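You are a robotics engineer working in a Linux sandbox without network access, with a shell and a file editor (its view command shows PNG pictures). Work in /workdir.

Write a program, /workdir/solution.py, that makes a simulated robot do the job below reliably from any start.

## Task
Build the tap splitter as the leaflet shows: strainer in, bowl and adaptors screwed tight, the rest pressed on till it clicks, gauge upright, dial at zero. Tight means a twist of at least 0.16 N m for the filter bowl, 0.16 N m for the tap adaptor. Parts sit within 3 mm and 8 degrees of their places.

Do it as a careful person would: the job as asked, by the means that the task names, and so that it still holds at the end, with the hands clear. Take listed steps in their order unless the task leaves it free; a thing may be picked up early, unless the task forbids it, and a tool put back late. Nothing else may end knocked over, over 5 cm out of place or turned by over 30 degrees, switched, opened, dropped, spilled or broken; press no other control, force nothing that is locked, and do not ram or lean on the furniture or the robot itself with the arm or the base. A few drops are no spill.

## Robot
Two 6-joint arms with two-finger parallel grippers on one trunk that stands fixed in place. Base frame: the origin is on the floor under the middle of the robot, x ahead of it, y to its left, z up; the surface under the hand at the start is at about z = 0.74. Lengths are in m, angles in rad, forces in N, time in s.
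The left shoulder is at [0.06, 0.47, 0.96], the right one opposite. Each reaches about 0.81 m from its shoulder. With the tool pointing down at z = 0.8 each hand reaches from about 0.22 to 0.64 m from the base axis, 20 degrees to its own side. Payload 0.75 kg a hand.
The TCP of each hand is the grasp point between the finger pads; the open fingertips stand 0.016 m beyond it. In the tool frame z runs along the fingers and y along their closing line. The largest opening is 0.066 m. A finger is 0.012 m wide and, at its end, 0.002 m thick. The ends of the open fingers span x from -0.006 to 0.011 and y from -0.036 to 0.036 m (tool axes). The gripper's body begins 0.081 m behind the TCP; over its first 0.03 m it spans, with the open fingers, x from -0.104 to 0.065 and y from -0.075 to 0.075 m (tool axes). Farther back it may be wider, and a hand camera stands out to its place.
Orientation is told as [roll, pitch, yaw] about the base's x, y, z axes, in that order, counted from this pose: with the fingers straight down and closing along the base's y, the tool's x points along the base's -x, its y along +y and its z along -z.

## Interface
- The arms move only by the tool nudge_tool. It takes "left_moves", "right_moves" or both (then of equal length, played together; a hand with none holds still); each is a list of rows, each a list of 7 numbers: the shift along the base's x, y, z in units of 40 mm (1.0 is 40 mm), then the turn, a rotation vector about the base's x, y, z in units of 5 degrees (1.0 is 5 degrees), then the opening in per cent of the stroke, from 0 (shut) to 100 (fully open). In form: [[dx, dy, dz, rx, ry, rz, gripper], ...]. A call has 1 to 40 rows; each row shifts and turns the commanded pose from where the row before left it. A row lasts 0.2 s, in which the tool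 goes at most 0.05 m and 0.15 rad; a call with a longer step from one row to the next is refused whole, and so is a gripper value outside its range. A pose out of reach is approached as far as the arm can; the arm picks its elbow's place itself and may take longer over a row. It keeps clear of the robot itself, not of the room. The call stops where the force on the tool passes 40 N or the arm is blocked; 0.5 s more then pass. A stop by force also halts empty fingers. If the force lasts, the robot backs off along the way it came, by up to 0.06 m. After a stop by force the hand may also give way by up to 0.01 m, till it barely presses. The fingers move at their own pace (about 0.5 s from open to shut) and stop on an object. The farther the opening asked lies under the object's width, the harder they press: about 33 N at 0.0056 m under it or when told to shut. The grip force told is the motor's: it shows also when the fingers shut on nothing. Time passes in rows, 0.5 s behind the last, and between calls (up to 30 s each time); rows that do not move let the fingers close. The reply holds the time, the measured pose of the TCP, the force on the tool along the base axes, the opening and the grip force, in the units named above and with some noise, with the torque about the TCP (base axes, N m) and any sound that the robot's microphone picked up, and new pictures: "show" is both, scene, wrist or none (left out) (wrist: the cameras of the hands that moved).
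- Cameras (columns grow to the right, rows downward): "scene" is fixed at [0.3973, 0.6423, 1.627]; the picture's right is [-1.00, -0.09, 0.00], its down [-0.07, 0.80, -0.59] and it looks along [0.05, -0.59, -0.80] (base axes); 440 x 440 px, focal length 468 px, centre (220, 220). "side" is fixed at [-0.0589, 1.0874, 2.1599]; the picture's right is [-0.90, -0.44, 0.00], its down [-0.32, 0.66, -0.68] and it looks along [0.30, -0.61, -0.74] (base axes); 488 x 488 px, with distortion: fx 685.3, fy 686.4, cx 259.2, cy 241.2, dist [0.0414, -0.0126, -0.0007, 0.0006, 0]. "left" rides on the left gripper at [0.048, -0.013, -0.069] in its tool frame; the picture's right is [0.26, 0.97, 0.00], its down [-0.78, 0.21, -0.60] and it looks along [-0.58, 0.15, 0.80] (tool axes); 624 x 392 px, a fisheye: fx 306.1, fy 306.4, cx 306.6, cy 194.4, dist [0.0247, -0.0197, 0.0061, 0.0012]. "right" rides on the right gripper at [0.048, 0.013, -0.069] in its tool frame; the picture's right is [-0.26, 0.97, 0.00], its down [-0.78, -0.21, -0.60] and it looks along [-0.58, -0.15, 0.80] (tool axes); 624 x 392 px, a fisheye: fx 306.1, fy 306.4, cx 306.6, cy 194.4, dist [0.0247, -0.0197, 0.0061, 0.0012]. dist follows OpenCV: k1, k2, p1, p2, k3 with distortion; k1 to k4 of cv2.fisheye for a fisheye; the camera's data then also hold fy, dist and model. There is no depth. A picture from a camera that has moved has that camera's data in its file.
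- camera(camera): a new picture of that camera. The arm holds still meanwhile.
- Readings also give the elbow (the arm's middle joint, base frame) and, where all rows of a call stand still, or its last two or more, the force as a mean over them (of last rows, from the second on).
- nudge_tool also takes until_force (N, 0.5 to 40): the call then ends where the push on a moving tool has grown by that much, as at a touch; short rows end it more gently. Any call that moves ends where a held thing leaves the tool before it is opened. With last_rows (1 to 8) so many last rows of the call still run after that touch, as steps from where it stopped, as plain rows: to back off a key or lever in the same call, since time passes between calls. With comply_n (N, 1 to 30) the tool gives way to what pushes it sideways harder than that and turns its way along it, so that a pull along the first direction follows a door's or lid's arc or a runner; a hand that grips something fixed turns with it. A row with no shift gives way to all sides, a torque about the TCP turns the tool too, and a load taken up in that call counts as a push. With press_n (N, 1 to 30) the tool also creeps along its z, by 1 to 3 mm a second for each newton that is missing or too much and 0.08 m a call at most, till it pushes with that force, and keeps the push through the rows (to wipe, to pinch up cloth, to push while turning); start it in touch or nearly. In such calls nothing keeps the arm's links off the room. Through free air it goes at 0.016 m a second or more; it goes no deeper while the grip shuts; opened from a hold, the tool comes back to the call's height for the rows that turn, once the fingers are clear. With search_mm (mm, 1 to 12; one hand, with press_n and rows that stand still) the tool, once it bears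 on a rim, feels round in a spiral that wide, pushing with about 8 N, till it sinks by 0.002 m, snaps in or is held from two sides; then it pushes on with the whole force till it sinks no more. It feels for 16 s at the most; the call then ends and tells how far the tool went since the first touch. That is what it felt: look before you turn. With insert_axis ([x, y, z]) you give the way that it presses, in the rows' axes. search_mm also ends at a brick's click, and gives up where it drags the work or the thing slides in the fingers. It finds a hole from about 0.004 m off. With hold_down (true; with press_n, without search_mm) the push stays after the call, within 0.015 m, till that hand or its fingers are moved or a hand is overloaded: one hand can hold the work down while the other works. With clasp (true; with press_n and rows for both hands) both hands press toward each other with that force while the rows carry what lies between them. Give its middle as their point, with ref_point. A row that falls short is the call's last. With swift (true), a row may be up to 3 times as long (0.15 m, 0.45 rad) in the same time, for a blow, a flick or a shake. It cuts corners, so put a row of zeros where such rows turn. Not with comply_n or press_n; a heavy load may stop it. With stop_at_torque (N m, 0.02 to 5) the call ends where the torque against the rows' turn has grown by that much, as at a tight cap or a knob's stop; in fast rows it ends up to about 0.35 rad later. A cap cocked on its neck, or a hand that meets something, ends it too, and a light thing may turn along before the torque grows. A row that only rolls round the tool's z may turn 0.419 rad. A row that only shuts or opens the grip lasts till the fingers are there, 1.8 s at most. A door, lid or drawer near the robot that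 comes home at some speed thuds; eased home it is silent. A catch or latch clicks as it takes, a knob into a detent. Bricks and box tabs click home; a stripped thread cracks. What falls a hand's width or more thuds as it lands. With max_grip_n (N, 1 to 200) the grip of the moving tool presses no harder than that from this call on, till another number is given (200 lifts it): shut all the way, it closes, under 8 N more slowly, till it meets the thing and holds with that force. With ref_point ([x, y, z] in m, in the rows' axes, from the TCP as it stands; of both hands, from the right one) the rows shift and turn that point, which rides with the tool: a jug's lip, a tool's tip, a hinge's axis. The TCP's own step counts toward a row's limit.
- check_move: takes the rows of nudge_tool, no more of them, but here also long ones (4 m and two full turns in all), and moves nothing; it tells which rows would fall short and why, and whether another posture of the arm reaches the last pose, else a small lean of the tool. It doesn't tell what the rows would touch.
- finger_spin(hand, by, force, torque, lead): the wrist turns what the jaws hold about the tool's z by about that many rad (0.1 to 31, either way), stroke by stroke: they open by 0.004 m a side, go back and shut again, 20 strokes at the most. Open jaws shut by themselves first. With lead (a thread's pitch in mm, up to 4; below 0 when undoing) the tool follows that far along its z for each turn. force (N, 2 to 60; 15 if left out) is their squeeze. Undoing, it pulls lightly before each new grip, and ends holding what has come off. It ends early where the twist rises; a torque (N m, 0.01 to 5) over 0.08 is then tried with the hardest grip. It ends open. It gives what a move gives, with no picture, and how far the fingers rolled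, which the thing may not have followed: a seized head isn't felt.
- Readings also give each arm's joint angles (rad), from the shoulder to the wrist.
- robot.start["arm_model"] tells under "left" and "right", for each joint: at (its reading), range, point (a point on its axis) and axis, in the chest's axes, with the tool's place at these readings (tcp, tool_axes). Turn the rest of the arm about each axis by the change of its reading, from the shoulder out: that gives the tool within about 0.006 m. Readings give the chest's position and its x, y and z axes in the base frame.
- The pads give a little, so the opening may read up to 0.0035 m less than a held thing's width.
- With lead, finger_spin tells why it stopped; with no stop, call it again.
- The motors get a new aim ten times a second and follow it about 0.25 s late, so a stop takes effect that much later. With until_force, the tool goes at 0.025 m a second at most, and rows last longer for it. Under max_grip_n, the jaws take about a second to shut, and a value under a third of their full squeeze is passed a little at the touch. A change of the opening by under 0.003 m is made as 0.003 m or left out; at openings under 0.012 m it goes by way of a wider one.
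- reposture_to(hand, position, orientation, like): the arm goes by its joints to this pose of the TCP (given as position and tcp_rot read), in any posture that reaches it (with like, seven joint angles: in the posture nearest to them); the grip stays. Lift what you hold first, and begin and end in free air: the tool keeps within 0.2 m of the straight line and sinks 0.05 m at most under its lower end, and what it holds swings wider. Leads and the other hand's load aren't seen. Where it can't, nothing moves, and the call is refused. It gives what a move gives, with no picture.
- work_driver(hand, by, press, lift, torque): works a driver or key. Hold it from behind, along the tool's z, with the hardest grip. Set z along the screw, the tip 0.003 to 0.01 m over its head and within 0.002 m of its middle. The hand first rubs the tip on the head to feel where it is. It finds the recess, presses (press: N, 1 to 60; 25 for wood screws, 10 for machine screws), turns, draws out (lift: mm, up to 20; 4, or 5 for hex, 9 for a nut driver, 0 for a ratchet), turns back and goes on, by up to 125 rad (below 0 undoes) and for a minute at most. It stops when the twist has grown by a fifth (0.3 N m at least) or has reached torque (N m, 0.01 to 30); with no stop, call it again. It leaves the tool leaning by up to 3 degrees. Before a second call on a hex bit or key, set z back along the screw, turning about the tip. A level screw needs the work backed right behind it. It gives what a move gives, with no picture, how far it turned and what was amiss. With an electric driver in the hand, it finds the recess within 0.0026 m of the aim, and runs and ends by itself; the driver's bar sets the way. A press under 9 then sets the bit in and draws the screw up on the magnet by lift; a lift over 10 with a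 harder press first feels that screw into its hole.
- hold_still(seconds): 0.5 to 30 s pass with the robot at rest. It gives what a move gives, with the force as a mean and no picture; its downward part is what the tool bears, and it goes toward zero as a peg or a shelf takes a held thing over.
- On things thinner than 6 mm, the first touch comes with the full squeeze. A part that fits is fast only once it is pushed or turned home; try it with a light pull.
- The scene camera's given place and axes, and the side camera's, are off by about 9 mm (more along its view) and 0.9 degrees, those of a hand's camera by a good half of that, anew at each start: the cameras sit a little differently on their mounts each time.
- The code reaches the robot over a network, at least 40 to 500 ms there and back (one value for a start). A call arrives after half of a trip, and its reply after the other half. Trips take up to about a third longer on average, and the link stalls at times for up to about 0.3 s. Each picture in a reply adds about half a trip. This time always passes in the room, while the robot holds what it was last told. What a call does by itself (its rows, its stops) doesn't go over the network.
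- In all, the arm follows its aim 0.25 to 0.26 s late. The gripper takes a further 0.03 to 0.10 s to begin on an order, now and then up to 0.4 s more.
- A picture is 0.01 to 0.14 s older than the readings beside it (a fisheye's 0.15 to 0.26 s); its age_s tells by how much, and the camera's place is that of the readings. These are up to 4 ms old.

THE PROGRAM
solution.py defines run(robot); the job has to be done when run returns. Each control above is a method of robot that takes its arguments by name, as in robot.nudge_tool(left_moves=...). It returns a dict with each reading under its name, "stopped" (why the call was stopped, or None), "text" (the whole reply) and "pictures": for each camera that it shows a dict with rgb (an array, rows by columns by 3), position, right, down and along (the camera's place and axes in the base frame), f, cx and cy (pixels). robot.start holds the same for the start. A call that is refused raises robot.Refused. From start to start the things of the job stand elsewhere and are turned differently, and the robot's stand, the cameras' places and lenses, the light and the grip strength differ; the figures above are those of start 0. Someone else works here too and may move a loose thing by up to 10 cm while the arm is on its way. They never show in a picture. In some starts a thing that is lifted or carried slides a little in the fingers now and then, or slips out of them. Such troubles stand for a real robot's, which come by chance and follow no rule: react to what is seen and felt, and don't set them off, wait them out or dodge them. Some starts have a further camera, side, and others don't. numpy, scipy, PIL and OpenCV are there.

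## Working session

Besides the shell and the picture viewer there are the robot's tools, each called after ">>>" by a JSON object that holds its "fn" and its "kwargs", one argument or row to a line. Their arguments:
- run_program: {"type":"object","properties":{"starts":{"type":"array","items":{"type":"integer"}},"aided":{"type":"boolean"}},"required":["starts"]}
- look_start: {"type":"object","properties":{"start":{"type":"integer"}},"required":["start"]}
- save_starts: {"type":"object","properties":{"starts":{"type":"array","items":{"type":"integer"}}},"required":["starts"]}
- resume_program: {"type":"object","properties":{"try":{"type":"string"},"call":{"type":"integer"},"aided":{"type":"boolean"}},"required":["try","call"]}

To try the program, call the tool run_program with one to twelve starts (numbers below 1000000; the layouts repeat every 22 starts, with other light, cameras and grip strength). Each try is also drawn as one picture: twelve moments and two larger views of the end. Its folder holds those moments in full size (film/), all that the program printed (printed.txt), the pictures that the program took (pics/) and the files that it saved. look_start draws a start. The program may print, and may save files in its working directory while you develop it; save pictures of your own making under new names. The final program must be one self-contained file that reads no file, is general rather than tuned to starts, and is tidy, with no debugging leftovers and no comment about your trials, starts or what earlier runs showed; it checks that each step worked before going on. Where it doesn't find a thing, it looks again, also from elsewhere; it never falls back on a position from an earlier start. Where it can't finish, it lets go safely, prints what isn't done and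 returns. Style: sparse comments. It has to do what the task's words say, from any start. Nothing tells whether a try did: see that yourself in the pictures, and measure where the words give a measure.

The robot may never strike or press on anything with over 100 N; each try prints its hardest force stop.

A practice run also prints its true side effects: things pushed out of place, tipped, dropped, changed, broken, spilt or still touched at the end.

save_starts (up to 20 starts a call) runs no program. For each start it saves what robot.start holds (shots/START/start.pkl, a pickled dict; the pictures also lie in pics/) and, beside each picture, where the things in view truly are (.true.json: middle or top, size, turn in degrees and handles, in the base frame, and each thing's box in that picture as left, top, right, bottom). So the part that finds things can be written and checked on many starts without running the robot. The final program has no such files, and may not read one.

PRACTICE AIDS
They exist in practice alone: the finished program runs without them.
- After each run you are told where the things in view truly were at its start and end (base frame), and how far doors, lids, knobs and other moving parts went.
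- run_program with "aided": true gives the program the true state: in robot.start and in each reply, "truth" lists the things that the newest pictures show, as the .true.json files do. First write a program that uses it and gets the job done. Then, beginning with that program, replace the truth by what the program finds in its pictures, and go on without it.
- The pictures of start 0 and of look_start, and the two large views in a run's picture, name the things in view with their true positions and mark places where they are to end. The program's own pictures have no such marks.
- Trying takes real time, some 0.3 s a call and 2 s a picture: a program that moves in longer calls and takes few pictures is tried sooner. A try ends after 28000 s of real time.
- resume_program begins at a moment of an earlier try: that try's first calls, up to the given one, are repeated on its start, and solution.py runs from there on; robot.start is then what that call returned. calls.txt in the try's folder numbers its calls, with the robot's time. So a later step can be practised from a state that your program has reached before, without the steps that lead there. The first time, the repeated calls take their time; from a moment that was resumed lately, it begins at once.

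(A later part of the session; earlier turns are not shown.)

```bash
cd /workdir; cat dev/base.py; cat dev/mfit.py; cat dev/show.py
```

```text
import numpy as np, cv2, pickle, time
from scipy.spatial.transform import Rotation as Rot
R0=np.diag([-1.,1.,-1.])
def rpy2R(r): return Rot.from_euler('xyz',r).as_matrix()@R0
def R2rpy(R): return Rot.from_matrix(R@R0).as_euler('xyz')
def rv(v): return Rot.from_rotvec(v).as_matrix()
def lg(R): return Rot.from_matrix(R).as_rotvec()
def toolR(yaw,pitch=0,roll=0):
    return rpy2R(np.radians([roll,pitch,yaw]))
class Bot:
    def __init__(s,robot):
        s.r=robot; s.last=robot.start; s.log=[]
        s.grip={'left':100,'right':100}
        s.cmd={h:s.pose(h) for h in ('left','right')}
    def pose(s,h): return np.array(s.last[h+'_position']),rpy2R(s.last[h+'_tcp_rot'])
    def take(s,r,tag=''):
        s.last=r; s.log.append((tag,r)); return r
    def go(s,h,p,R,grip=None,step=0.03,rstep=0.13,**kw):
        p0,Ra=s.cmd[h]; p=np.array(p,float)
        d=p-p0; w=lg(R@Ra.T)
        n=max(1,int(np.ceil(max(np.linalg.norm(d)/step,np.linalg.norm(w)/rstep))))
        if grip is not None: s.grip[h]=grip
        row=list(d/n/0.04)+list(np.degrees(w)/n/5)+[s.grip[h]]
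        while n>0:
            k=min(n,40); n-=k
            r=s.take(s.r.nudge_tool(**{h+'_moves':[row]*k},**kw),'go')
        s.cmd[h]=(p,R)
        q,Q=s.pose(h)
        print(h,'go',np.round(p,4),'err mm',np.round((q-p)*1e3,1),'deg',np.round(np.degrees(lg(Q@R.T)),1),'F',r[h+'_contact_force'],'T',r[h+'_ft_torque'],'t',r['time_s'],r['stopped'])
        return r
    def cam(s,c):
        r=s.take(s.r.camera(camera=c),'cam'); return r
    def dump(s):
        pickle.dump((s.r.start,s.log),open('log.pkl','wb'))
SH={'left':np.array([0.06,0.47,0.96]),'right':np.array([0.06,-0.47,0.96])}
SG={'left':-1,'right':1}
def Rz(a): c,s=np.cos(a),np.sin(a); return np.array([[c,-s,0],[s,c,0],[0,0,1.]])
def Ry(a): c,s=np.cos(a),np.sin(a); return np.array([[c,0,s],[0,1.,0],[-s,0,c]])
def Rx(a): c,s=np.cos(a),np.sin(a); return np.array([[1.,0,0],[0,c,-s],[0,s,c]])
def fk(h,q):
    s=SG[h]; A=Rz(s*q[0])@Ry(q[1]); p=SH[h]+A@[0.06,0,0.3]
    A=A@Ry(q[3]); p=p+A@[0,0,0.3]
    A=A@Rz(s*q[4])@Ry(q[5])@Rz(s*q[6])
    return p+A@[0,0,0.2],A
def ik(h,p,R):
    s=SG[h]; w=np.asarray(p)-0.2*R[:,2]-SH[h]; d=np.linalg.norm(w); L=np.hypot(.06,.3); o=np.arctan2(.06,.3)
    if d>L+.3: return None
    t=np.arctan2(w[1],w[0]); e=np.arccos((d*d-L*L-.09)/(2*L*.3))
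    a=np.arctan2(np.hypot(w[0],w[1]),w[2])-np.arctan2(.3*np.sin(e),L+.3*np.cos(e))
    M=(Rz(t)@Ry(a+e)).T@R
    return np.array([s*t,a-o,0,e+o,s*np.arctan2(M[1,2],M[0,2]),np.arccos(np.clip(M[2,2],-1,1)),s*np.arctan2(M[2,1],-M[2,0])])
def camR(c): return np.array([c['right'],c['down'],c['along']],float).T
def proj(c,P,R=None,t=None):
    R=camR(c) if R is None else R; t=np.array(c['position']) if t is None else t
    X=(np.asarray(P,float)-t)@R; x,y,z=X[...,0],X[...,1],X[...,2]
    k=c.get('dist')
    if c.get('model')=='fisheye':
        r=np.hypot(x,y)+1e-12; th=np.arctan2(r,z); t2=th*th
        g=th*(1+t2*(k[0]+t2*(k[1]+t2*(k[2]+t2*k[3]))))/r; u,v=x*g,y*g
    else:
        u,v=x/z,y/z
        if k is not None:
            r2=u*u+v*v; g=1+r2*(k[0]+r2*(k[1]+r2*k[4]))
            u,v=u*g+2*k[2]*u*v+k[3]*(r2+2*u*u),v*g+k[2]*(r2+2*v*v)+2*k[3]*u*v
    return np.stack([c['f']*u+c['cx'],c.get('fy',c['f'])*v+c['cy']],-1)
def rays(c,uv):
    uv=np.asarray(uv,float); u=(uv[...,0]-c['cx'])/c['f']; v=(uv[...,1]-c['cy'])/c.get('fy',c['f']); k=c.get('dist')
    if c.get('model')=='fisheye':
        r=np.hypot(u,v)+1e-12; th=r.copy()
        for _ in range(8):
            t2=th*th; th=r/(1+t2*(k[0]+t2*(k[1]+t2*(k[2]+t2*k[3]))))
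        d=np.stack([np.sin(th)*u/r,np.sin(th)*v/r,np.cos(th)],-1)
    else:
        x,y=u,v
        if k is not None:
            for _ in range(6):
                r2=x*x+y*y; g=1+r2*(k[0]+r2*(k[1]+r2*k[4])); x,y=(u-2*k[2]*x*y-k[3]*(r2+2*x*x))/g,(v-k[2]*(r2+2*y*y)-2*k[3]*x*y)/g
        d=np.stack([x,y,np.ones_like(x)],-1); d/=np.linalg.norm(d,axis=-1,keepdims=True)
    return d
def hit(c,uv,z):
    d=rays(c,uv)@camR(c).T; p=np.array(c['position'])
    return p+d*((z-p[2])/d[...,2])[...,None]
CAMP={'left':np.array([0.048,-0.013,-0.0697]),'right':np.array([0.048,0.013,-0.0697])}
CAMR={'left':np.array([[0.2567,0.9665,0],[-0.776,0.206,-0.5963],[-0.5763,0.1531,0.8028]]).T,'right':np.array([[-0.2567,0.9665,0],[-0.776,-0.206,-0.5963],[-0.5763,-0.1531,0.8028]]).T}
def reach(h,p,R): return np.linalg.norm(np.asarray(p)-0.2*R[:,2]-SH[h])
def lookpose(h,target,dist,R,px=(0,-0.2)):
    d=np.array([px[0],px[1],1.]); d/=np.linalg.norm(d)
    c=np.asarray(target)-dist*(R@CAMR[h]@d)
    return c-R@CAMP[h]

def leanR(yaw,lean=0,az=0):
    a=np.radians(az); return rv(np.radians(lean)*np.array([np.sin(a),-np.cos(a),0]))@toolR(yaw)
HULL=np.array([[0,.036,.016],[0,-.036,.016],[-.11,.075,-.08],[-.11,-.075,-.08],[.07,.075,-.08],[.07,-.075,-.08],[-.13,0,-.11]])
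def split(R):
    z=R[:,2]; ax=np.cross([0,0,-1.],z); n=np.linalg.norm(ax)
    l=ax/max(n,1e-9)*np.arctan2(n,-z[2]); M=rv(-l)@R@R0
    return l,np.arctan2(M[1,0],M[0,0])
def path(h,p0,Ra,p1,Rb,step=0.035,rstep=0.13):
    la,ya=split(Ra); lb,yb=split(Rb)
    def unwrap(y,p):
        t=np.arctan2(p[1]-SH[h][1],p[0]-SH[h][0]); return t+(y-t+np.pi)%(2*np.pi)-np.pi
    ya=unwrap(ya,p0); yb=unwrap(yb,p1)
    n=max(1,int(np.ceil(max(np.linalg.norm(p1-p0)/step,(np.linalg.norm(la-lb)+abs(ya-yb))/rstep))))
    out=[]
    for s in np.arange(1,n+1)/n:
        R=rv(la+s*(lb-la))@Rz(ya+s*(yb-ya))@R0; p=p0+s*(p1-p0)
        w=p-0.2*R[:,2]-SH[h]; d=np.linalg.norm(w)
        if d>0.6: p=p-w*(1-0.6/d)
        out.append((p,R))
    return out
def go(s,h,p,R,grip=None,rest=0,**kw):
    p0,Ra=s.cmd[h]; rows=[]
    if grip is not None: s.grip[h]=grip
    for q,Q in path(h,p0,Ra,np.array(p,float),R):
        rows.append(list((q-p0)/0.04)+list(np.degrees(lg(Q@Ra.T))/5)+[s.grip[h]]); p0,Ra=q,Q
    rows+=[[0]*6+[s.grip[h]]]*rest
    while rows:
        r=s.take(s.r.nudge_tool(**{h+'_moves':rows[:40]},**kw),'go'); rows=rows[40:]
        if 'reach' in r['text']: print('REACH',r['text'][-300:])
    s.cmd[h]=(p0,Ra); q,Q=s.pose(h)
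    print(h,'go',np.round(p0,4),'err mm',np.round((q-p0)*1e3,1),'deg',np.round(np.degrees(lg(Q@Ra.T)),1),'F',r[h+'_contact_force'],'t',r['time_s'],r['stopped'])
    return r
Bot.go=go
import sys; sys.path.insert(0,'/workdir/dev')
import pickle
import base
exec(open('/workdir/src/a_head.py').read()+open('/workdir/src/b_shape.py').read())
np.set_printoptions(precision=2,suppress=True,linewidth=170)
def pj(c,Pc): return base.proj(c,Pc,np.eye(3),np.zeros(3))
def measure(c,T,shape,reach,occl=(),mask=None,strong_only=False):
    "T: object in camera. returns idx, uv, n, cand pos, cand weight"
    eye=inv(T)[:3,3]; P,tg=shape.outline(eye); Pc=apply(T,P); dist=norm(Pc,axis=1)
    uv=pj(c,Pc); t2=pj(c,Pc+1e-4*tg@T[:3,:3].T)-uv; L=norm(t2,axis=1); n=unit(t2)[:,::-1]*[1,-1]
    H,W=c['rgb'].shape[:2]
    ok=(dist>0.02)&(Pc[:,2]>0.3*dist)&(uv[:,0]>4)&(uv[:,0]<W-5)&(uv[:,1]>4)&(uv[:,1]<H-5)&(L*dist/1e-4/c['f']>0.25)
    i=np.flatnonzero(ok); scene=[(shape,T)]+list(occl)
    d,_,_=cast(scene,np.zeros(3),unit(Pc[i])); i=i[d>dist[i]-0.0005]
    if mask is not None: i=i[mask[uv[i,1].round().astype(int),uv[i,0].round().astype(int)]>0]
    if len(i)<5: return None
    da,ca,ia=cast(scene,np.zeros(3),base.rays(c,uv[i]-1.5*n[i])); db,cb,ib=cast(scene,np.zeros(3),base.rays(c,uv[i]+1.5*n[i]))
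    strong=ca!=cb; keep=(ia<=0)&(ib<=0)
    if strong_only: keep&=strong
    i,strong,ca,cb=i[keep],strong[keep],ca[keep],cb[keep]
    if len(i)<5: return None
    o=np.arange(-reach-1.5,reach+1.6,0.5); G=(uv[i,None]+o[None,:,None]*n[i,None]).astype(np.float32)
    if 'f32' not in c: c['f32']=cv2.GaussianBlur(c['rgb'].astype(np.float32),(0,0),0.5)
    tv=(n[i,None,::-1]*[1,-1]).astype(np.float32)
    pr=sum(cv2.remap(c['f32'],(G+s*tv)[...,0],(G+s*tv)[...,1],cv2.INTER_CUBIC,borderMode=cv2.BORDER_REPLICATE) for s in (-1,0,1))/3
    g=norm(pr[:,2:]-pr[:,:-2],axis=2); a,b,cc=g[:,:-2],g[:,1:-1],g[:,2:]
    pk=(b>a)&(b>=cc); pos=o[2:-2]+0.5*np.where(pk,0.5*(a-cc)/np.minimum(a-2*b+cc,-1e-6),0)
    w=np.where(pk,b**2/(b**2+12**2),0)*np.where(strong,1,0.5)[:,None]*(b/b.max(1,keepdims=True).clip(1e-6))
    return dict(i=i,uv=uv[i],n=n[i],pos=pos,w=w,strong=strong,ca=ca,cb=cb,Pc=Pc[i])
def jac(c,m,dP):  # dP (N,3,K) camera-frame motion
    J=np.stack([((pj(c,m['Pc']+1e-6*e)-m['uv'])*m['n']).sum(1)/1e-6 for e in np.eye(3)],1)
    return np.einsum('nk,nkp->np',J,dP)
def twist(P,centre=0):
    D=P-centre; return np.concatenate([np.broadcast_to(np.eye(3),(len(P),3,3)),np.stack([np.cross(e,D) for e in np.eye(3)],-1)],-1)
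def em(m,s,sig):
    r=m['w']*np.exp(-0.5*((m['pos']-s[:,None])/sig)**2); tot=r.sum(1)
    return (r*m['pos']).sum(1)/(tot+1e-9),tot/(tot+0.1)*np.where(m['strong'],1,0.4)
def overlay(c,m,scale=3,box=None,gam=0.7):
    im=(255*(c['rgb']/255.)**gam).astype(np.uint8)[:,:,::-1]; uv=m['uv']
    if box is None:
        mid=(uv.min(0)+uv.max(0))/2; h=(uv.max(0)-uv.min(0)).max()/2+6; box=(mid[0]-h,mid[1]-h,mid[0]+h,mid[1]+h); scale=scale/(2*h)
    M=np.array([[-scale,0,scale*box[2]],[0,-scale,scale*box[3]]],float)
    im=cv2.warpAffine(im,M,(int(round((box[2]-box[0])*scale)),int(round((box[3]-box[1])*scale))),flags=cv2.INTER_CUBIC)
    for p,s in zip(uv@M[:,:2].T+M[:,2],m['strong']): cv2.circle(im,tuple((p*16).round().astype(int)),14,(255,0,255) if s else (255,255,0),-1,cv2.LINE_AA,4)
    return im
def bundle(build,par,views,sched,fixed=(),psig=2.0,vsig=(0.005,0.03),obj=None,strong_only=False):
    """views: dict with 'T' (object in camera), free per view with prior vsig; obj: shared 6-dof sigma"""
    keys=[k for k in par if k not in fixed]; p0=dict(par); K=len(keys)
    for c in views: c['dx']=np.zeros(6)
    for reach,sig in sched:
        sh=build(par); shp=[build({**par,k:par[k]+1e-4}) for k in keys]; M=[]
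        for c in views:
            m=measure(c,c['T'],sh,reach,c.get('occl',()),c.get('mask'),strong_only); c['m']=m
            if m is None: continue
            T=c['T']; eye=inv(T)[:3,3]; P=sh.outline(eye)[0][m['i']]
            dP=np.stack([(s.outline(eye)[0][m['i']]-P)/1e-4 for s in shp]+[P*0],-1)[...,:K]
            dP=np.concatenate([dP,twist(P)],-1)
            J=jac(c,m,np.einsum('ij,njk->nik',T[:3,:3],dP)); M.append((c,m,np.c_[J,J[:,K:]]))
        n=K+6+6*len(M); x=np.zeros(n)
        for sg in np.geomspace(max(sig,reach/2),sig,8):
            pw=np.r_[np.full(K,1/psig**2),1/np.array(obj if obj is not None else [1e-7]*6)**2,np.tile(1/np.repeat(vsig,3)**2,len(M))]
            H=np.diag(pw); g=-pw*np.r_[[par[k]-p0[k] for k in keys],np.zeros(6),np.concatenate([c['dx'] for c,_,_ in M])]; E=[];W=[]
            for v,(c,m,J) in enumerate(M):
                ix=np.r_[np.arange(K+6),K+6+6*v+np.arange(6)]; s=J@x[ix]; y,w=em(m,s,sg); W.append(w); E.append(y-s); w=w/sg**2/4
                H[np.ix_(ix,ix)]+=J.T@(J*w[:,None]); g[ix]+=J.T@(w*y)
            x=np.linalg.solve(H,g)
        for k,d in zip(keys,x): par[k]+=d
        for c in views: c['T']=c['T']@moved(np.eye(4),x[K:K+6])
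        for v,(c,m,J) in enumerate(M):
            d=x[K+6+6*v:][:6]; c['T']=c['T']@moved(np.eye(4),d); c['dx']+=d
        E=np.concatenate(E);W=np.concatenate(W)
    print('rms',np.sqrt((W*E**2).sum()/W.sum()).round(3),'w',W.mean().round(2),len(W))
    sd=np.sqrt(np.diag(np.linalg.inv(H))); print(', '.join(f'{k}={par[k]:.2f}'+(f'(±{s:.1f})' if s>0.15 else '') for k,s in zip(keys,sd)))
    sh=build(par)
    for c in views: c['m']=measure(c,c['T'],sh,2,c.get('occl',()),c.get('mask'),strong_only)
def fmask(V,h):
    m=np.percentile(np.array([c['rgb'].max(2) for c in V if c['hand']==h]),70,axis=0)<75
    return (~cv2.dilate(m.astype(np.uint8),np.ones((9,9))).astype(bool)).astype(np.uint8)
def zoom(c,P,fov=0.07,n=300,gam=0.6,dots=True):
    T=c['T']; eye=inv(T)[:3,3]; P=np.array(P,float)*MM
    z=unit(P-eye); x=unit(np.cross(z,Z)); y=np.cross(z,x); g=np.linspace(-fov/2,fov/2,n); Q=P+g[None,:,None]*x+g[:,None,None]*y
    uv=pj(c,apply(T,Q)).astype(np.float32); im=cv2.remap(c['rgb'],uv[...,0],uv[...,1],cv2.INTER_CUBIC)
    im=(255*(im/255.)**gam).astype(np.uint8)[:,:,::-1].copy()
    if dots and c.get('m') is not None:
        D=apply(inv(T),c['m']['Pc'])-eye; D=D/(D@z)[:,None]*norm(P-eye)
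        for p,s in zip((np.c_[D@x,D@y]/fov+.5)*(n-1),c['m']['strong']):
            if abs(p).max()<2000: cv2.circle(im,tuple((p*16).round().astype(int)),14,(255,0,255) if s else (255,255,0),-1,cv2.LINE_AA,4)
    return im
def bestviews(V,P,k):
    P=np.array(P,float)*MM; out=[]
    for c in V:
        Pc=apply(c['T'],P+np.array([[0,0,0],[.012,0,.012],[-.012,0,-.012],[0,.012,0],[0,-.012,.012]])); uv=pj(c,Pc)
        if (uv>5).all() and (uv<[618,386]).all() and (c.get('mask') is None or all(c['mask'][int(v),int(u)] for u,v in uv)):
            e=unit(inv(c['T'])[:3,3]-P); out.append((norm(Pc[0])*(1+1.0*e[2]),len(out),c))
    return [c for _,_,c in sorted(out)[:k]]
import sys,cv2,numpy as np,glob,os
def sheet(files,out,cols=2,scale=1.0,rot=False,crop=None,label=True):
    ims=[]
    for f in files:
        im=cv2.imread(f) if isinstance(f,str) else f
        if crop: im=im[crop[1]:crop[3],crop[0]:crop[2]]
        if rot: im=im[::-1,::-1]
        im=cv2.resize(np.ascontiguousarray(im),None,fx=scale,fy=scale,interpolation=cv2.INTER_CUBIC if scale>1 else cv2.INTER_AREA)
        if label and isinstance(f,str): cv2.putText(im,os.path.basename(f)[:-4],(3,14),0,0.5,(0,255,255),1)
        ims.append(im)
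    H=max(i.shape[0] for i in ims); W=max(i.shape[1] for i in ims)
    ims=[np.pad(i,((0,H-i.shape[0]),(0,W-i.shape[1]),(0,0))) for i in ims]
    while len(ims)%cols: ims.append(ims[0]*0)
    cv2.imwrite(out,np.vstack([np.hstack(ims[i:i+cols]) for i in range(0,len(ims),cols)]))
if __name__=='__main__':
    import argparse
    a=argparse.ArgumentParser(); a.add_argument('run'); a.add_argument('ids',nargs='*'); a.add_argument('-c',type=int,default=2); a.add_argument('-s',type=float,default=1); a.add_argument('-r',action='store_true'); a.add_argument('-x',type=int,nargs=4); a.add_argument('-o',default='/workdir/view/v.png')
    a=a.parse_args()
    d=sorted(glob.glob(f'/workdir/runs/{a.run}*'))[0]
    fs=[f for i in a.ids for f in sorted(glob.glob(f'{d}/pics/{i.zfill(3) if i.isdigit() else i}*.png'))]
    sheet(fs,a.o,a.c,a.s,a.r,a.x)
```

```bash
cd /workdir; cat dev/fitboard.py; cat dev/fitparts.py; cat dev/fitfing.py; cat dev/kin3.py; cat dev/d7.py; cat dev/e4.py; ls runs
```

```text
from mfit import *
from show import sheet
V,fing,_=pickle.load(open('/workdir/dev/sfm2.pkl','rb'))
def board(p):
    class P: pass
    P.__dict__; g=lambda k:p[k]
    s=Shape(2.5); t=g('t'); zp=g('zp'); yp=g('yp')
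    s.box(0,0,g('hx'),g('hy'),0,t,GREEN)
    for a in (-1,1):
        for b in (-1,1): s.lathe([(t,g('sr'),GREY),(t+g('sh'),g('sr'))],(a*g('sx'),b*g('sy'),0))
    s.lathe([(g('n1'),g('rp'),BRASS),(g('n2'),g('rp'))],(0,yp,zp),X)
    for a,b in (('n0','n1'),('n2','n3')):
        hexa=[(yp+g('rh')*np.cos(k*np.pi/3),zp+g('rh')*np.sin(k*np.pi/3)) for k in range(6)]
        s.prism([(g(a),y,z) for y,z in hexa],[(g(b),y,z) for y,z in hexa],BRASS)
    s.lathe([(t,g('fr'),BLACK),(g('fz'),g('fr')),(g('fz'),g('fr2')),(g('fz3'),g('fr3'))],(g('fx'),yp,0)); s.disc(g('fb'),BLACK,(g('fx'),yp,g('fz3')))
    s.box(g('tx'),g('ty'),g('thx'),g('thy'),t,g('tz'),SLATE,2)
    s.box(g('tx'),g('ky'),g('khx'),g('khy'),g('tz'),g('kz'),WHITE)
    for k in (-1,0,1):
        x=g('bx')+k*g('pitch')
        s.lathe([(g('oy'),g('rb'),BRASS),(yp,g('rb'))],(x,0,g('zb')),Y)
        s.lathe([(t,g('vr'),BRASS),(g('vz1'),g('vr1')),(g('vz'),g('vr2'))],(x,g('vy'),0))
        s.box(x,g('vy'),g('shx'),g('shy'),g('vz'),g('sz'),BRASS)
        s.lathe([(t,g('or'),BRASS),(g('oz'),g('or')),(g('oz'),g('or2')),(g('oz3'),g('or3'))],(x,g('oy'),0)); s.disc(g('ob'),BRASS,(x,g('oy'),g('oz3')))
    s.lathe([(zp,g('gr'),BRASS),(g('gz'),g('gr'))],(g('gx'),g('gy'),0)); s.lathe([(g('gz'),g('gr2'),BRASS),(g('gz2'),g('gr2'))],(g('gx'),g('gy'),0))
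    return s.done()
par=dict(t=12,zp=32,yp=40,hx=200,hy=90,sr=3.5,sh=1.2,sx=190,sy=80,n0=-196,n1=-178,n2=165,n3=183,rp=11,rh=17,fr=21,fz=48,fr2=18.5,fz2=56,fz3=58,fr3=17,fx=-148,fb=10.5,tx=-68,ty=40,ky=40,thx=36,thy=36,tz=52,khx=4.5,khy=2.5,kz=60,bx=80,pitch=70,oy=-60,rb=9,zb=32,vr=10,vz0=30,vz1=40,vr1=12,vz2=44,vz=47,vr2=9.5,vy=-10,shx=4.5,shy=2,sz=55,oz=48,or2=13,oz2=56,oz3=59,or3=11.5,ob=8.5,gr=8.5,gz=52,gr2=5,gz2=62,gx=115); par['or']=14
par=dict(t=13.8,zp=32,yp=45.6,hx=199.8,hy=89.5,sr=3.7,sh=2.1,sx=190.3,sy=80,n0=-197.6,n1=-179.5,n2=166.2,n3=184.2,rp=12,rh=17,fr=22,fz=50.6,fr2=18,fz3=61,fr3=17,fx=-148.4,fb=10.2,tx=-68.2,ty=40.5,ky=40.8,thx=35.7,thy=35.5,tz=52.2,khx=4.4,khy=2.2,kz=63.7,bx=80,pitch=70.1,oy=-59.8,rb=9,zb=32,vr=12.7,vz1=41,vr1=13.2,vz=47.3,vr2=10.1,vy=-4.7,shx=4.3,shy=2.3,sz=57,oz=49.2,or2=13,oz3=61.3,or3=12.3,ob=8.8,gr=10,gz=55,gr2=5.5,gz2=67,gx=115,gy=45.6); par['or']=14.8
par.update(gr=10,gy=49.3,or2=13,or3=12.3)
if __name__=='__main__':
    B=pose([0.51797,0.023,0.74335],Rotation.from_matrix(np.array([[9.79,999.93,-6.64],[-999.95,9.79,1.02],[1.09,6.63,999.98]])/1000).as_matrix()); masks={h:fmask(V,h) for h in ('left','right')}
    for c in V: c['T']=inv(pose(c['t'],c['R']))@B; c['T'][:3,3]/=1.0017; c['mask']=masks[c['hand']]
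    bundle(board,par,V,[(3,.8),(3,.7),(3,.6),(2,.5),(2,.5)],fixed=['or2'],vsig=(3e-4,1.5e-3),obj=[.005]*3+[.02]*3)
    print(pose(V[0]['t'],V[0]['R'])@V[0]['T']*1000)
    pickle.dump((par,[c['T'] for c in V]),open('board.pkl','wb'))
    sheet([overlay(c,c['m'],2,(130,0,530,330)) for c in V if c['name'][:3] in ('109','040','155','204')],'/workdir/view/v.png',2)
from mfit import *
from show import sheet
import d7
from kin2 import camera
x=pickle.load(open('cal1.pkl','rb'))
st,V=d7.views('007'); TR={t['name']+str(t['centre'][0]):t for t in st['truth']}
masks={h:fmask([c for c in V if c['target']],h) for h in ('left','right')}
def prof(rows,extra=None):
    par={}
    for i,r in enumerate(rows):
        if i and rows[i-1][0]!=r[0]: par[f'z{i}']=r[0]
        if not i or rows[i-1][1]!=r[1]: par[f'r{i}']=r[1]
    def b(p):
        s=Shape(1.0); out=[]; z=0
        for i,r in enumerate(rows):
            z=p.get(f'z{i}',z); rr=p[f'r{i}'] if f'r{i}' in p else rr; out.append((z,rr)+tuple(r[2:]))
        s.lathe(out)
        if extra: extra[0](s,p,z)
        return s.done()
    if extra: par.update(extra[1])
    return b,par
def mouth(col,r): return (lambda s,p,z:s.disc(p['m'],col,(0,0,0),-Z),{'m':r})
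def wings(s,p,z):
    for k in (-1,1):
        o=[(6,p['a']),(p['L'],p['b']),(p['L'],p['c']),(p['xd'],p['d']),(6,p['e'])]
        s.prism([(k*x,-p['w'],z) for x,z in o],[(k*x,p['w'],z) for x,z in o],RED)
def gface(s,p,z):
    s.disc(p['f'],WHITE,(0,0,z)); d=level(p['na']*DEG*5); n=np.cross(Z,d)
    s.slab([(d*1+n*1.1)[:2],(d*p['nl'])[:2],(d*1-n*1.1)[:2]],z,z+0.2,RED)
P={'mesh strainer':prof([(0,10,RED),(5,10),(5,9.2,MESH),(44,9.2),(44,10,RED),(50,10)],(lambda s,p,z:s.disc(p['m'],BLACK,(0,0,z)),{'m':7})),
 'filter bowl':prof([(0,21.5,BLACK),(14,21.5),(14,18.5,GLASS),(54,18.5)],mouth(BLACK,18.5)),
 'valve handle':prof([(0,9,RED),(14,9),(16,7.5)],(wings,dict(a=7,b=9,c=20,d=21,xd=19,e=15,L=22,w=2.75))),
 'timer dial':prof([(0,20.7,ORANGE),(17.5,20.7)],(lambda s,p,z:s.slab([(-p['w'],p['a']),(p['w'],p['a']),(0,p['b'])],z,z+0.1,WHITE),dict(w=6,a=-10,b=17))),
 'pressure gauge':prof([(0,9,BRASS),(14,9),(14,22,BLACK),(30,22)],(gface,dict(f=20.5,na=225/5,nl=15))),
 'tap adaptor':prof([(0,16.3,GREY),(17,16.3),(17,8.5),(22,8.5),(26,6.8),(30,8),(34,8,BLACK),(36.5,8,GREY),(40,7)],mouth(BLACK,13.3)),
 'spray nozzle':prof([(0,14,ORANGE),(8,15),(23,14.5),(25,12,BLACK),(31,12),(31,13,ORANGE),(50,11.5),(74,6)],mouth(BLACK,8)),
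 'hose connector':prof([(0,14,LIME),(8,15),(23,14.5),(25,12,BLACK),(31,12),(31,13),(41,13),(45,10.5),(45,8.5,YELLOW),(72,8.5)],mouth(BLACK,8)),
 'sprinkler head':prof([(0,14,BLUE),(8,15),(23,14.5),(25,12),(33,12),(43,23),(49,23)])}
ims=[]; OUT={}
for k,t in TR.items():
    W=[c for c in V if c['target']==k]
    if not W: continue
    b,par=P[t['name']]; sh=b(par); H=t['size'][2]
    for c in W: c['cam']=camera(c['hand'],c['r'],x[7+(0 if c['hand']=='left' else 12):][:12])[1]; c['mask']=masks[c['hand']]
    off=np.array([.005,.003,-.002] if t['centre'][1]>0 else [.010,.001,0])
    def O(a): return pose(t['centre']+off,rot(Z*a)@rot(Y*t['tilt']*DEG))@pose([0,0,-H/2])
    def sc(a):
        s=0
        for c in W:
            m=measure(c,inv(c['cam'])@O(a),sh,5,(),c['mask'],True)
            if m: s+=(m['w']*np.exp(-(m['pos']/6)**2)).max(1).mean()
        return s
    a=t['yaw']*DEG if t['tilt']<10 else max(np.arange(0,360,6)*DEG,key=sc)
    a={'filter bowl':149*DEG,'hose connector':18*DEG,'spray nozzle':116*DEG}.get(t['name'],a)
    for c in W: c['T']=inv(c['cam'])@O(a)
    print(k,round(a/DEG))
    bundle(b,par,W,[(12,2),(8,1.5)],fixed=list(par),vsig=(5e-4,3e-3),obj=[.005]*3+[.05]*3,strong_only=True)
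    bundle(b,par,W,[(3,.8),(3,.7),(3,.6),(2,.5)],vsig=(3e-4,2e-3),obj=[.003]*3+[.05]*3,psig=0.7,fixed=[q for q in par if q[0]=='z' and abs(par[q]-H*1000)<0.6 and t['tilt']<10]+(['c','d'] if 'c' in par else []))
    Os=[c['cam']@c['T']@pose([0,0,H/2]) for c in W]; E=np.array([o[:3,3]-t['centre'] for o in Os])*1e3
    print('   err',E.mean(0),'sd',E.std(0),'tilt',np.arccos(Os[0][2,2])/DEG,'yaw',heading(Os[0][:3,0])/DEG,t['yaw'])
    OUT[k]=(par,[(c['name'],c['T']) for c in W])
    for c in (W[1],W[3]):
        T=c['T']; e=inv(T)[:3,3]; ims.append(zoom(c,[0,0,H*500],max(t['size'])*1.3,290))
pickle.dump(OUT,open('parts.pkl','wb'))
sheet(ims,'/workdir/view/v.png',6)
from mfit import *
from show import sheet
import kin3
from scipy.optimize import least_squares
b,Yc=pickle.load(open('cal2.pkl','rb')); fing=kin3.fing
def HE(h): y=Yc[h]; return pose(base.CAMP[h]+y['cam'][:3]*.2,kin3.CR[h]@rot(y['cam'][3:]))
def fingers(p,op,edges=True):
    s=Shape(1.0)
    for k in (-1,1):
        y=op*500
        foot=[(p['x1'],k*(y+p['yi']),p['zt']),(p['x0'],k*(y+p['yi']),p['zt']),(p['x0'],k*(y+p['yo']),p['zt']),(p['x1'],k*(y+p['yo']),p['zt'])]
        head=[(p['X1'],k*(y+p['Yi']),-35),(p['X0'],k*(y+p['Yi']),-35),(p['X0'],k*(y+p['Yo']),-35),(p['X1'],k*(y+p['Yo']),-35)]
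        s.prism(foot,head,FINGER)
    return s.done()
if __name__=='__main__':
    H=HE('left'); c=fing[0]
    def tri(obs):
        def r(x): return np.concatenate([pj(c,apply(inv(pose(r=rot(Z*x[3]))@H),[x[0],k*(op/2+x[1]),x[2]]))-uv for op,k,uv in obs]+[[(x[3]-R0)*W]])
        s=least_squares(r,[0,0,0,0]); print(s.x[:3]*1e3,s.x[3]/DEG,abs(s.fun).max()); return s.x[3]
    W=0;R0=0
    R0=tri([(.066,-1,(186,120)),(.066,1,(390,168)),(.033,-1,(237,130)),(.033,1,(343,155.5))])
    tri([(.066,-1,(185,148)),(.066,1,(378,191)),(.033,-1,(233.5,159)),(.033,1,(333,181))])
    tri([(.066,-1,(157,167)),(.066,1,(400,218)),(.033,-1,(215,179.5)),(.033,1,(347,208))])
    W=1e4
    tri([(.066,1,(507,283)),(.033,1,(429,275)),(.033,-1,(135,221))])
    tri([(.066,1,(477,329)),(.033,1,(411,329)),(.033,-1,(134,282))])
    print('outer knee'); tri([(.066,1,(556,283)),(.033,1,(503,276)),(.033,-1,(60,185)),(0,-1,(140,210)),(0,1,(430,264))])
    print('knuckle'); tri([(.066,1,(608,325)),(.033,1,(571,322)),(0,-1,(46,300)),(0,1,(503,325))])
    print('window base'); tri([(.066,-1,(69,375)),(.033,-1,(130,388))])
    # mutual views
    import d7
    st,V=d7.views('007'); ims=[]
    for c in V[:8]:
        cl=dict(c); cl['hand']='left'; tool=kin3.cam(kin3.prep(cl),Yc['left'])@inv(H)@pose(r=rot(-Z*R0)); c['T']=inv(kin3.cam(kin3.prep(c),Yc['right']))@tool
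    for i,ax,off in ((0,0,-.036),(7,0,-.003),(4,0,.036),(6,1,0)):
        c=V[i]; g=np.arange(-.125,.085,.0005); zz=np.arange(-.15,.03,.0005)
        P=np.zeros((len(zz),len(g),3)); P[...,ax]=g[None] if ax==0 else g[None]+.02; P[...,2]=zz[:,None]; P[...,1-ax]=off
        uv=pj(c,apply(c['T'],P)).astype(np.float32); im=(255*(cv2.remap(c['rgb'],uv[...,0],uv[...,1],cv2.INTER_CUBIC)/255.)**.5).astype(np.uint8)[:,:,::-1].copy()
        im=cv2.resize(im,None,fx=1.5,fy=1.5)
        for v in range(-120,110,20):
            u=int((v+125-20*ax)*3); cv2.line(im,(u,0),(u,540),(0,0,255) if v==0 else (255,150,0)); cv2.putText(im,str(v),(u,10),0,.4,(0,0,255))
            u=int((v+150)*3); cv2.line(im,(0,u),(630,u),(0,0,255) if v==0 else (255,150,0)); cv2.putText(im,str(v),(0,u),0,.4,(0,0,255))
        ims.append(im)
    sheet(ims,'/workdir/view/v.png',2)
from mfit import *
from scipy.optimize import least_squares
import d7
from base import Rz,Ry,Rx,SH,SG
V,fing,_=pickle.load(open('/workdir/dev/sfm2.pkl','rb')); par,Ts=pickle.load(open('board.pkl','rb'))
st,V7=d7.views('007'); TR={t['name']+str(t['centre'][0]):t for t in st['truth']}; PP=pickle.load(open('parts.pkl','rb')); N7={c['name']:c for c in V7}
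def prep(c):
    h=c['hand']; r=c['r']; P=np.array(r[h+'_position']); Q=base.rpy2R(r[h+'_tcp_rot']); q=base.ik(h,P,Q); q=np.array(r[h+'_joint angles']) if q is None else q
    s=SG[h]; q=q[[0,1,3,4,5,6]]*[s,1,1,s,1,s]
    r3=.3*np.sin(q[1]+q[2]); r2=.06*np.cos(q[1])+.3*np.sin(q[1]); tz=Rz(-q[0])@Q[:,2]*.1
    g=np.array([0,.4*r2+.6*(r2+r3/2)+.85*(r2+r3)+.7*tz[0],.3*r3+.85*r3+.7*tz[0],0,.7*tz[0],0])*9.81
    return h,q,g
G={'off':6,'cam':6,'base':3,'tilt':2,'len':4,'comp':3,'scale':6,'lat':3,'twist':3,'sin':6,'cos':6}
def cam(d,y):
    h,q,g=d; q=q+y['off']+y['scale']*q+y['sin']*np.sin(q)+y['cos']*np.cos(q); q[[1,2,4]]+=y['comp']*g[[1,2,4]]/5
    L=y['len']*.2; la=y['lat']*.2; tw=y['twist']
    A=rot(np.r_[y['tilt'],0])@Rz(q[0])@Rx(tw[0]); p=SH[h]+y['base']*.2+A@[L[0],la[0],0]; A=A@Ry(q[1]); p=p+A@[.06,0,.3+L[1]]
    A=A@Rx(tw[1])@Ry(q[2]); p=p+A@[L[3],la[1],.3+L[2]]; A=A@Rz(q[3])@Rx(tw[2])@Ry(q[4]); p=p+A@[0,la[2],0]; A=A@Rz(q[5])
    return pose(p+A@[0,0,.2],A)@pose(base.CAMP[h]+y['cam'][:3]*.2,CR[h]@rot(y['cam'][3:]))
CR={h:Rotation.from_matrix(base.CAMR[h]).as_matrix() for h in SG}
DB=[(prep(c),T) for c,T in zip(V,Ts)]
DP=[(prep(N7[n]),apply(T,[0,0,TR[k]['size'][2]/2]),np.array(TR[k]['centre']),k) for k,(p,l) in PP.items() for n,T in l]
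def unpack(x,use):
    Y={}; i=4
    for h in ('left','right'):
        y={k:np.zeros(n) for k,n in G.items()}
        for k in use: y[k]=x[i:i+G[k]]; i+=G[k]
        Y[h]=y
    return Y
def res(x,use):
    Y=unpack(x,use); B=pose([x[0],x[1],TABLE+x[3]],rot(Z*x[2]))
    a=np.array([between(cam(d,Y[d[0]]),B@inv(T))*[1e3,1e3,1e3,229,229,229] for d,T in DB])
    b=np.array([(apply(cam(d,Y[d[0]]),p)-t)*1e3 for d,p,t,k in DP])
    res.o=(a,b); return np.r_[a.ravel(),b.ravel()*.5,x[3:]/0.03*0.3]

if __name__=='__main__':
    use=['off','cam','base','tilt']; x=np.zeros(4+2*sum(G[k] for k in use)); x[:3]=.518,.023,-1.56
    s=least_squares(res,x,args=(use,),max_nfev=8); x=s.x; res(x,use); a,b=res.o
    for k in PP: m=np.array([d[3]==k for d in DP]); print(k,b[m].mean(0),b[m].std(0))
    print(unpack(x,use)); pickle.dump((x[:4],unpack(x,use)),open('cal2.pkl','wb'))
import sys; sys.path.insert(0,'/workdir/dev')
from base import *
import glob,os
x=pickle.load(open('/workdir/dev/cal0.pkl','rb'))
def calib(h,r):
    y=x[7+(0 if h=='left' else 30):]; P=np.array(r[h+'_position']); Q=rpy2R(r[h+'_tcp_rot'])
    q=ik(h,P,Q); q=np.array(r[h+'_joint angles']) if q is None else q
    p0,R0_=fk(h,q); q2=q.copy(); q2[[0,1,3,4,5,6]]+=y[:6]; p,R=fk(h,q2)
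    return p+(P-p0),R@R0_.T@Q,y[6:9],y[9:12],P,Q
def views(run):
    d=glob.glob(f'/workdir/runs/{run}*')[0]
    st,log=pickle.load(open(d+'/log.pkl','rb')); V=[]
    for t,r in log:
        if t=='go': last=r
        else:
            for h,c in r['pictures'].items():
                c=dict(c); c['hand']=h; c['r']=last; c['target']=r.get('target'); p,R,dt,dr,P,Q=calib(h,last)
                c['t']=p+R@(Q.T@(c['position']-P)+dt); c['R']=R@Q.T@Rot.from_matrix(camR(c)).as_matrix()@rv(dr); c['tool']=(p,R); V.append(c)
    names=sorted(os.path.basename(f)[:-4] for f in glob.glob(d+'/pics/*.png') if '000_' not in f)
    for c,n in zip(V,names): c['name']=n
    return st,V
def crop(c,P,fov=0.085,n=380,up=(0,0,1),gam=0.7):
    z=np.array(P)-c['t']; d=np.linalg.norm(z); z/=d; x=np.cross(z,up); x/=np.linalg.norm(x); y=np.cross(z,x)
    g=np.linspace(-fov/2,fov/2,n); Q=np.array(P)+g[None,:,None]*x+g[:,None,None]*y
    uv=proj(c,Q,c['R'],c['t']).astype(np.float32); im=cv2.remap(c['rgb'],uv[...,0],uv[...,1],cv2.INTER_CUBIC)
    return (255*(im/255.)**gam).astype(np.uint8)[:,:,::-1].copy()
if __name__=='__main__':
    from show import sheet
    st,V=views('007'); T={t['name']+str(t['centre'][0]):t for t in st['truth']}
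    rows={}
    for c in V:
        if c['target']:
            t=T[c['target']]; rows.setdefault(c['target'],[]).append(crop(c,np.array(t['centre'])+[0,0,.003],max(t['size'])*1.3,250))
    ims=[]
    for k,l in rows.items(): ims+=l+[l[0]*0]*(7-len(l))
    sheet(ims[:35],'/workdir/view/v.png',7); sheet(ims[35:],'/workdir/view/v2.png',7)
def run(robot):
    b=Bot(robot); rng=np.random.default_rng(1)
    A=np.array([0.744,0.31,0.74]); B=np.array([0.66,-0.112,0.74]); u=(B-A)/np.linalg.norm(B-A)
    back=np.array([-u[1],u[0],0]); up=back*np.sin(0.35)+np.array([0,0,np.cos(0.35)]); n=np.cross(u,up)
    T={}
    for t in robot.start['truth']: T[t['name']+str(t['centre'][0])]=t
    try:
        # mutual views
        R=leanR(90,58,90); b.go('right',lookpose('right',[0.33,0.1,0.98],0.2,R,(0,-0.15)),R,rest=3)
        for yaw in (0,-45,-90,-135,-180,45,90):
            b.go('left',[0.33,0.1,0.94],toolR(yaw),rest=3); b.cam('right')
        b.go('left',[0.33,0.1,0.94],toolR(0),grip=0,rest=5); b.cam('right')
        b.go('left',[0.33,0.4,0.98],toolR(0),grip=100)
        b.go('right',[0.3,-0.4,1.0],toolR(0))
        names=['mesh strainer0.278','filter bowl0.509','valve handle0.469','timer dial0.586','pressure gauge0.583','tap adaptor0.412','spray nozzle0.388','hose connector0.544','sprinkler head0.6']
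        for nm in names:
            t=T[nm]; c=np.array(t['centre']); h='left' if c[1]>0 else 'right'; s=-SG[h]
            poses=[]; base=np.degrees(np.arctan2(c[1]-SH[h][1],c[0]-SH[h][0]))
            for yaw,ln in ((-150,25),(-90,40),(-40,-30),(0,40),(50,0),(90,40),(150,25)):
              for k in range(200):
                y=base+yaw+rng.normal()*k/8; R=leanR(y,ln+rng.normal()*k/8,y+rng.normal()*k/8)
                p=lookpose(h,c,0.125+k*0.0003,R,(0,-0.1)); pts=p+HULL@R.T; q=ik(h,p,R)
                if reach(h,p,R)>0.595 or ((pts-A)@n).min()<0.03 or pts[:,2].min()<0.80 or abs(q[6])>2.8 or not 0.4<q[5]<2.1: continue
                if any(x[1]<0.25 and x[1]>-0.21 and x[2]<0.83 and x[0]>.37 for x in pts): continue
                poses.append((p,R)); break
            print(nm,len(poses))
            for p,R in poses:
                b.go(h,b.cmd[h][0]*.5+p*.5+[0,0,.05],R); b.go(h,p,R,rest=3); b.cam(h); b.log[-1][1]['target']=nm
            b.go(h,[0.36,0.4*s,0.95],toolR(0))
    finally:
        b.dump()
002_start1
004_start0
005_start0
006_start0
007_start0
```

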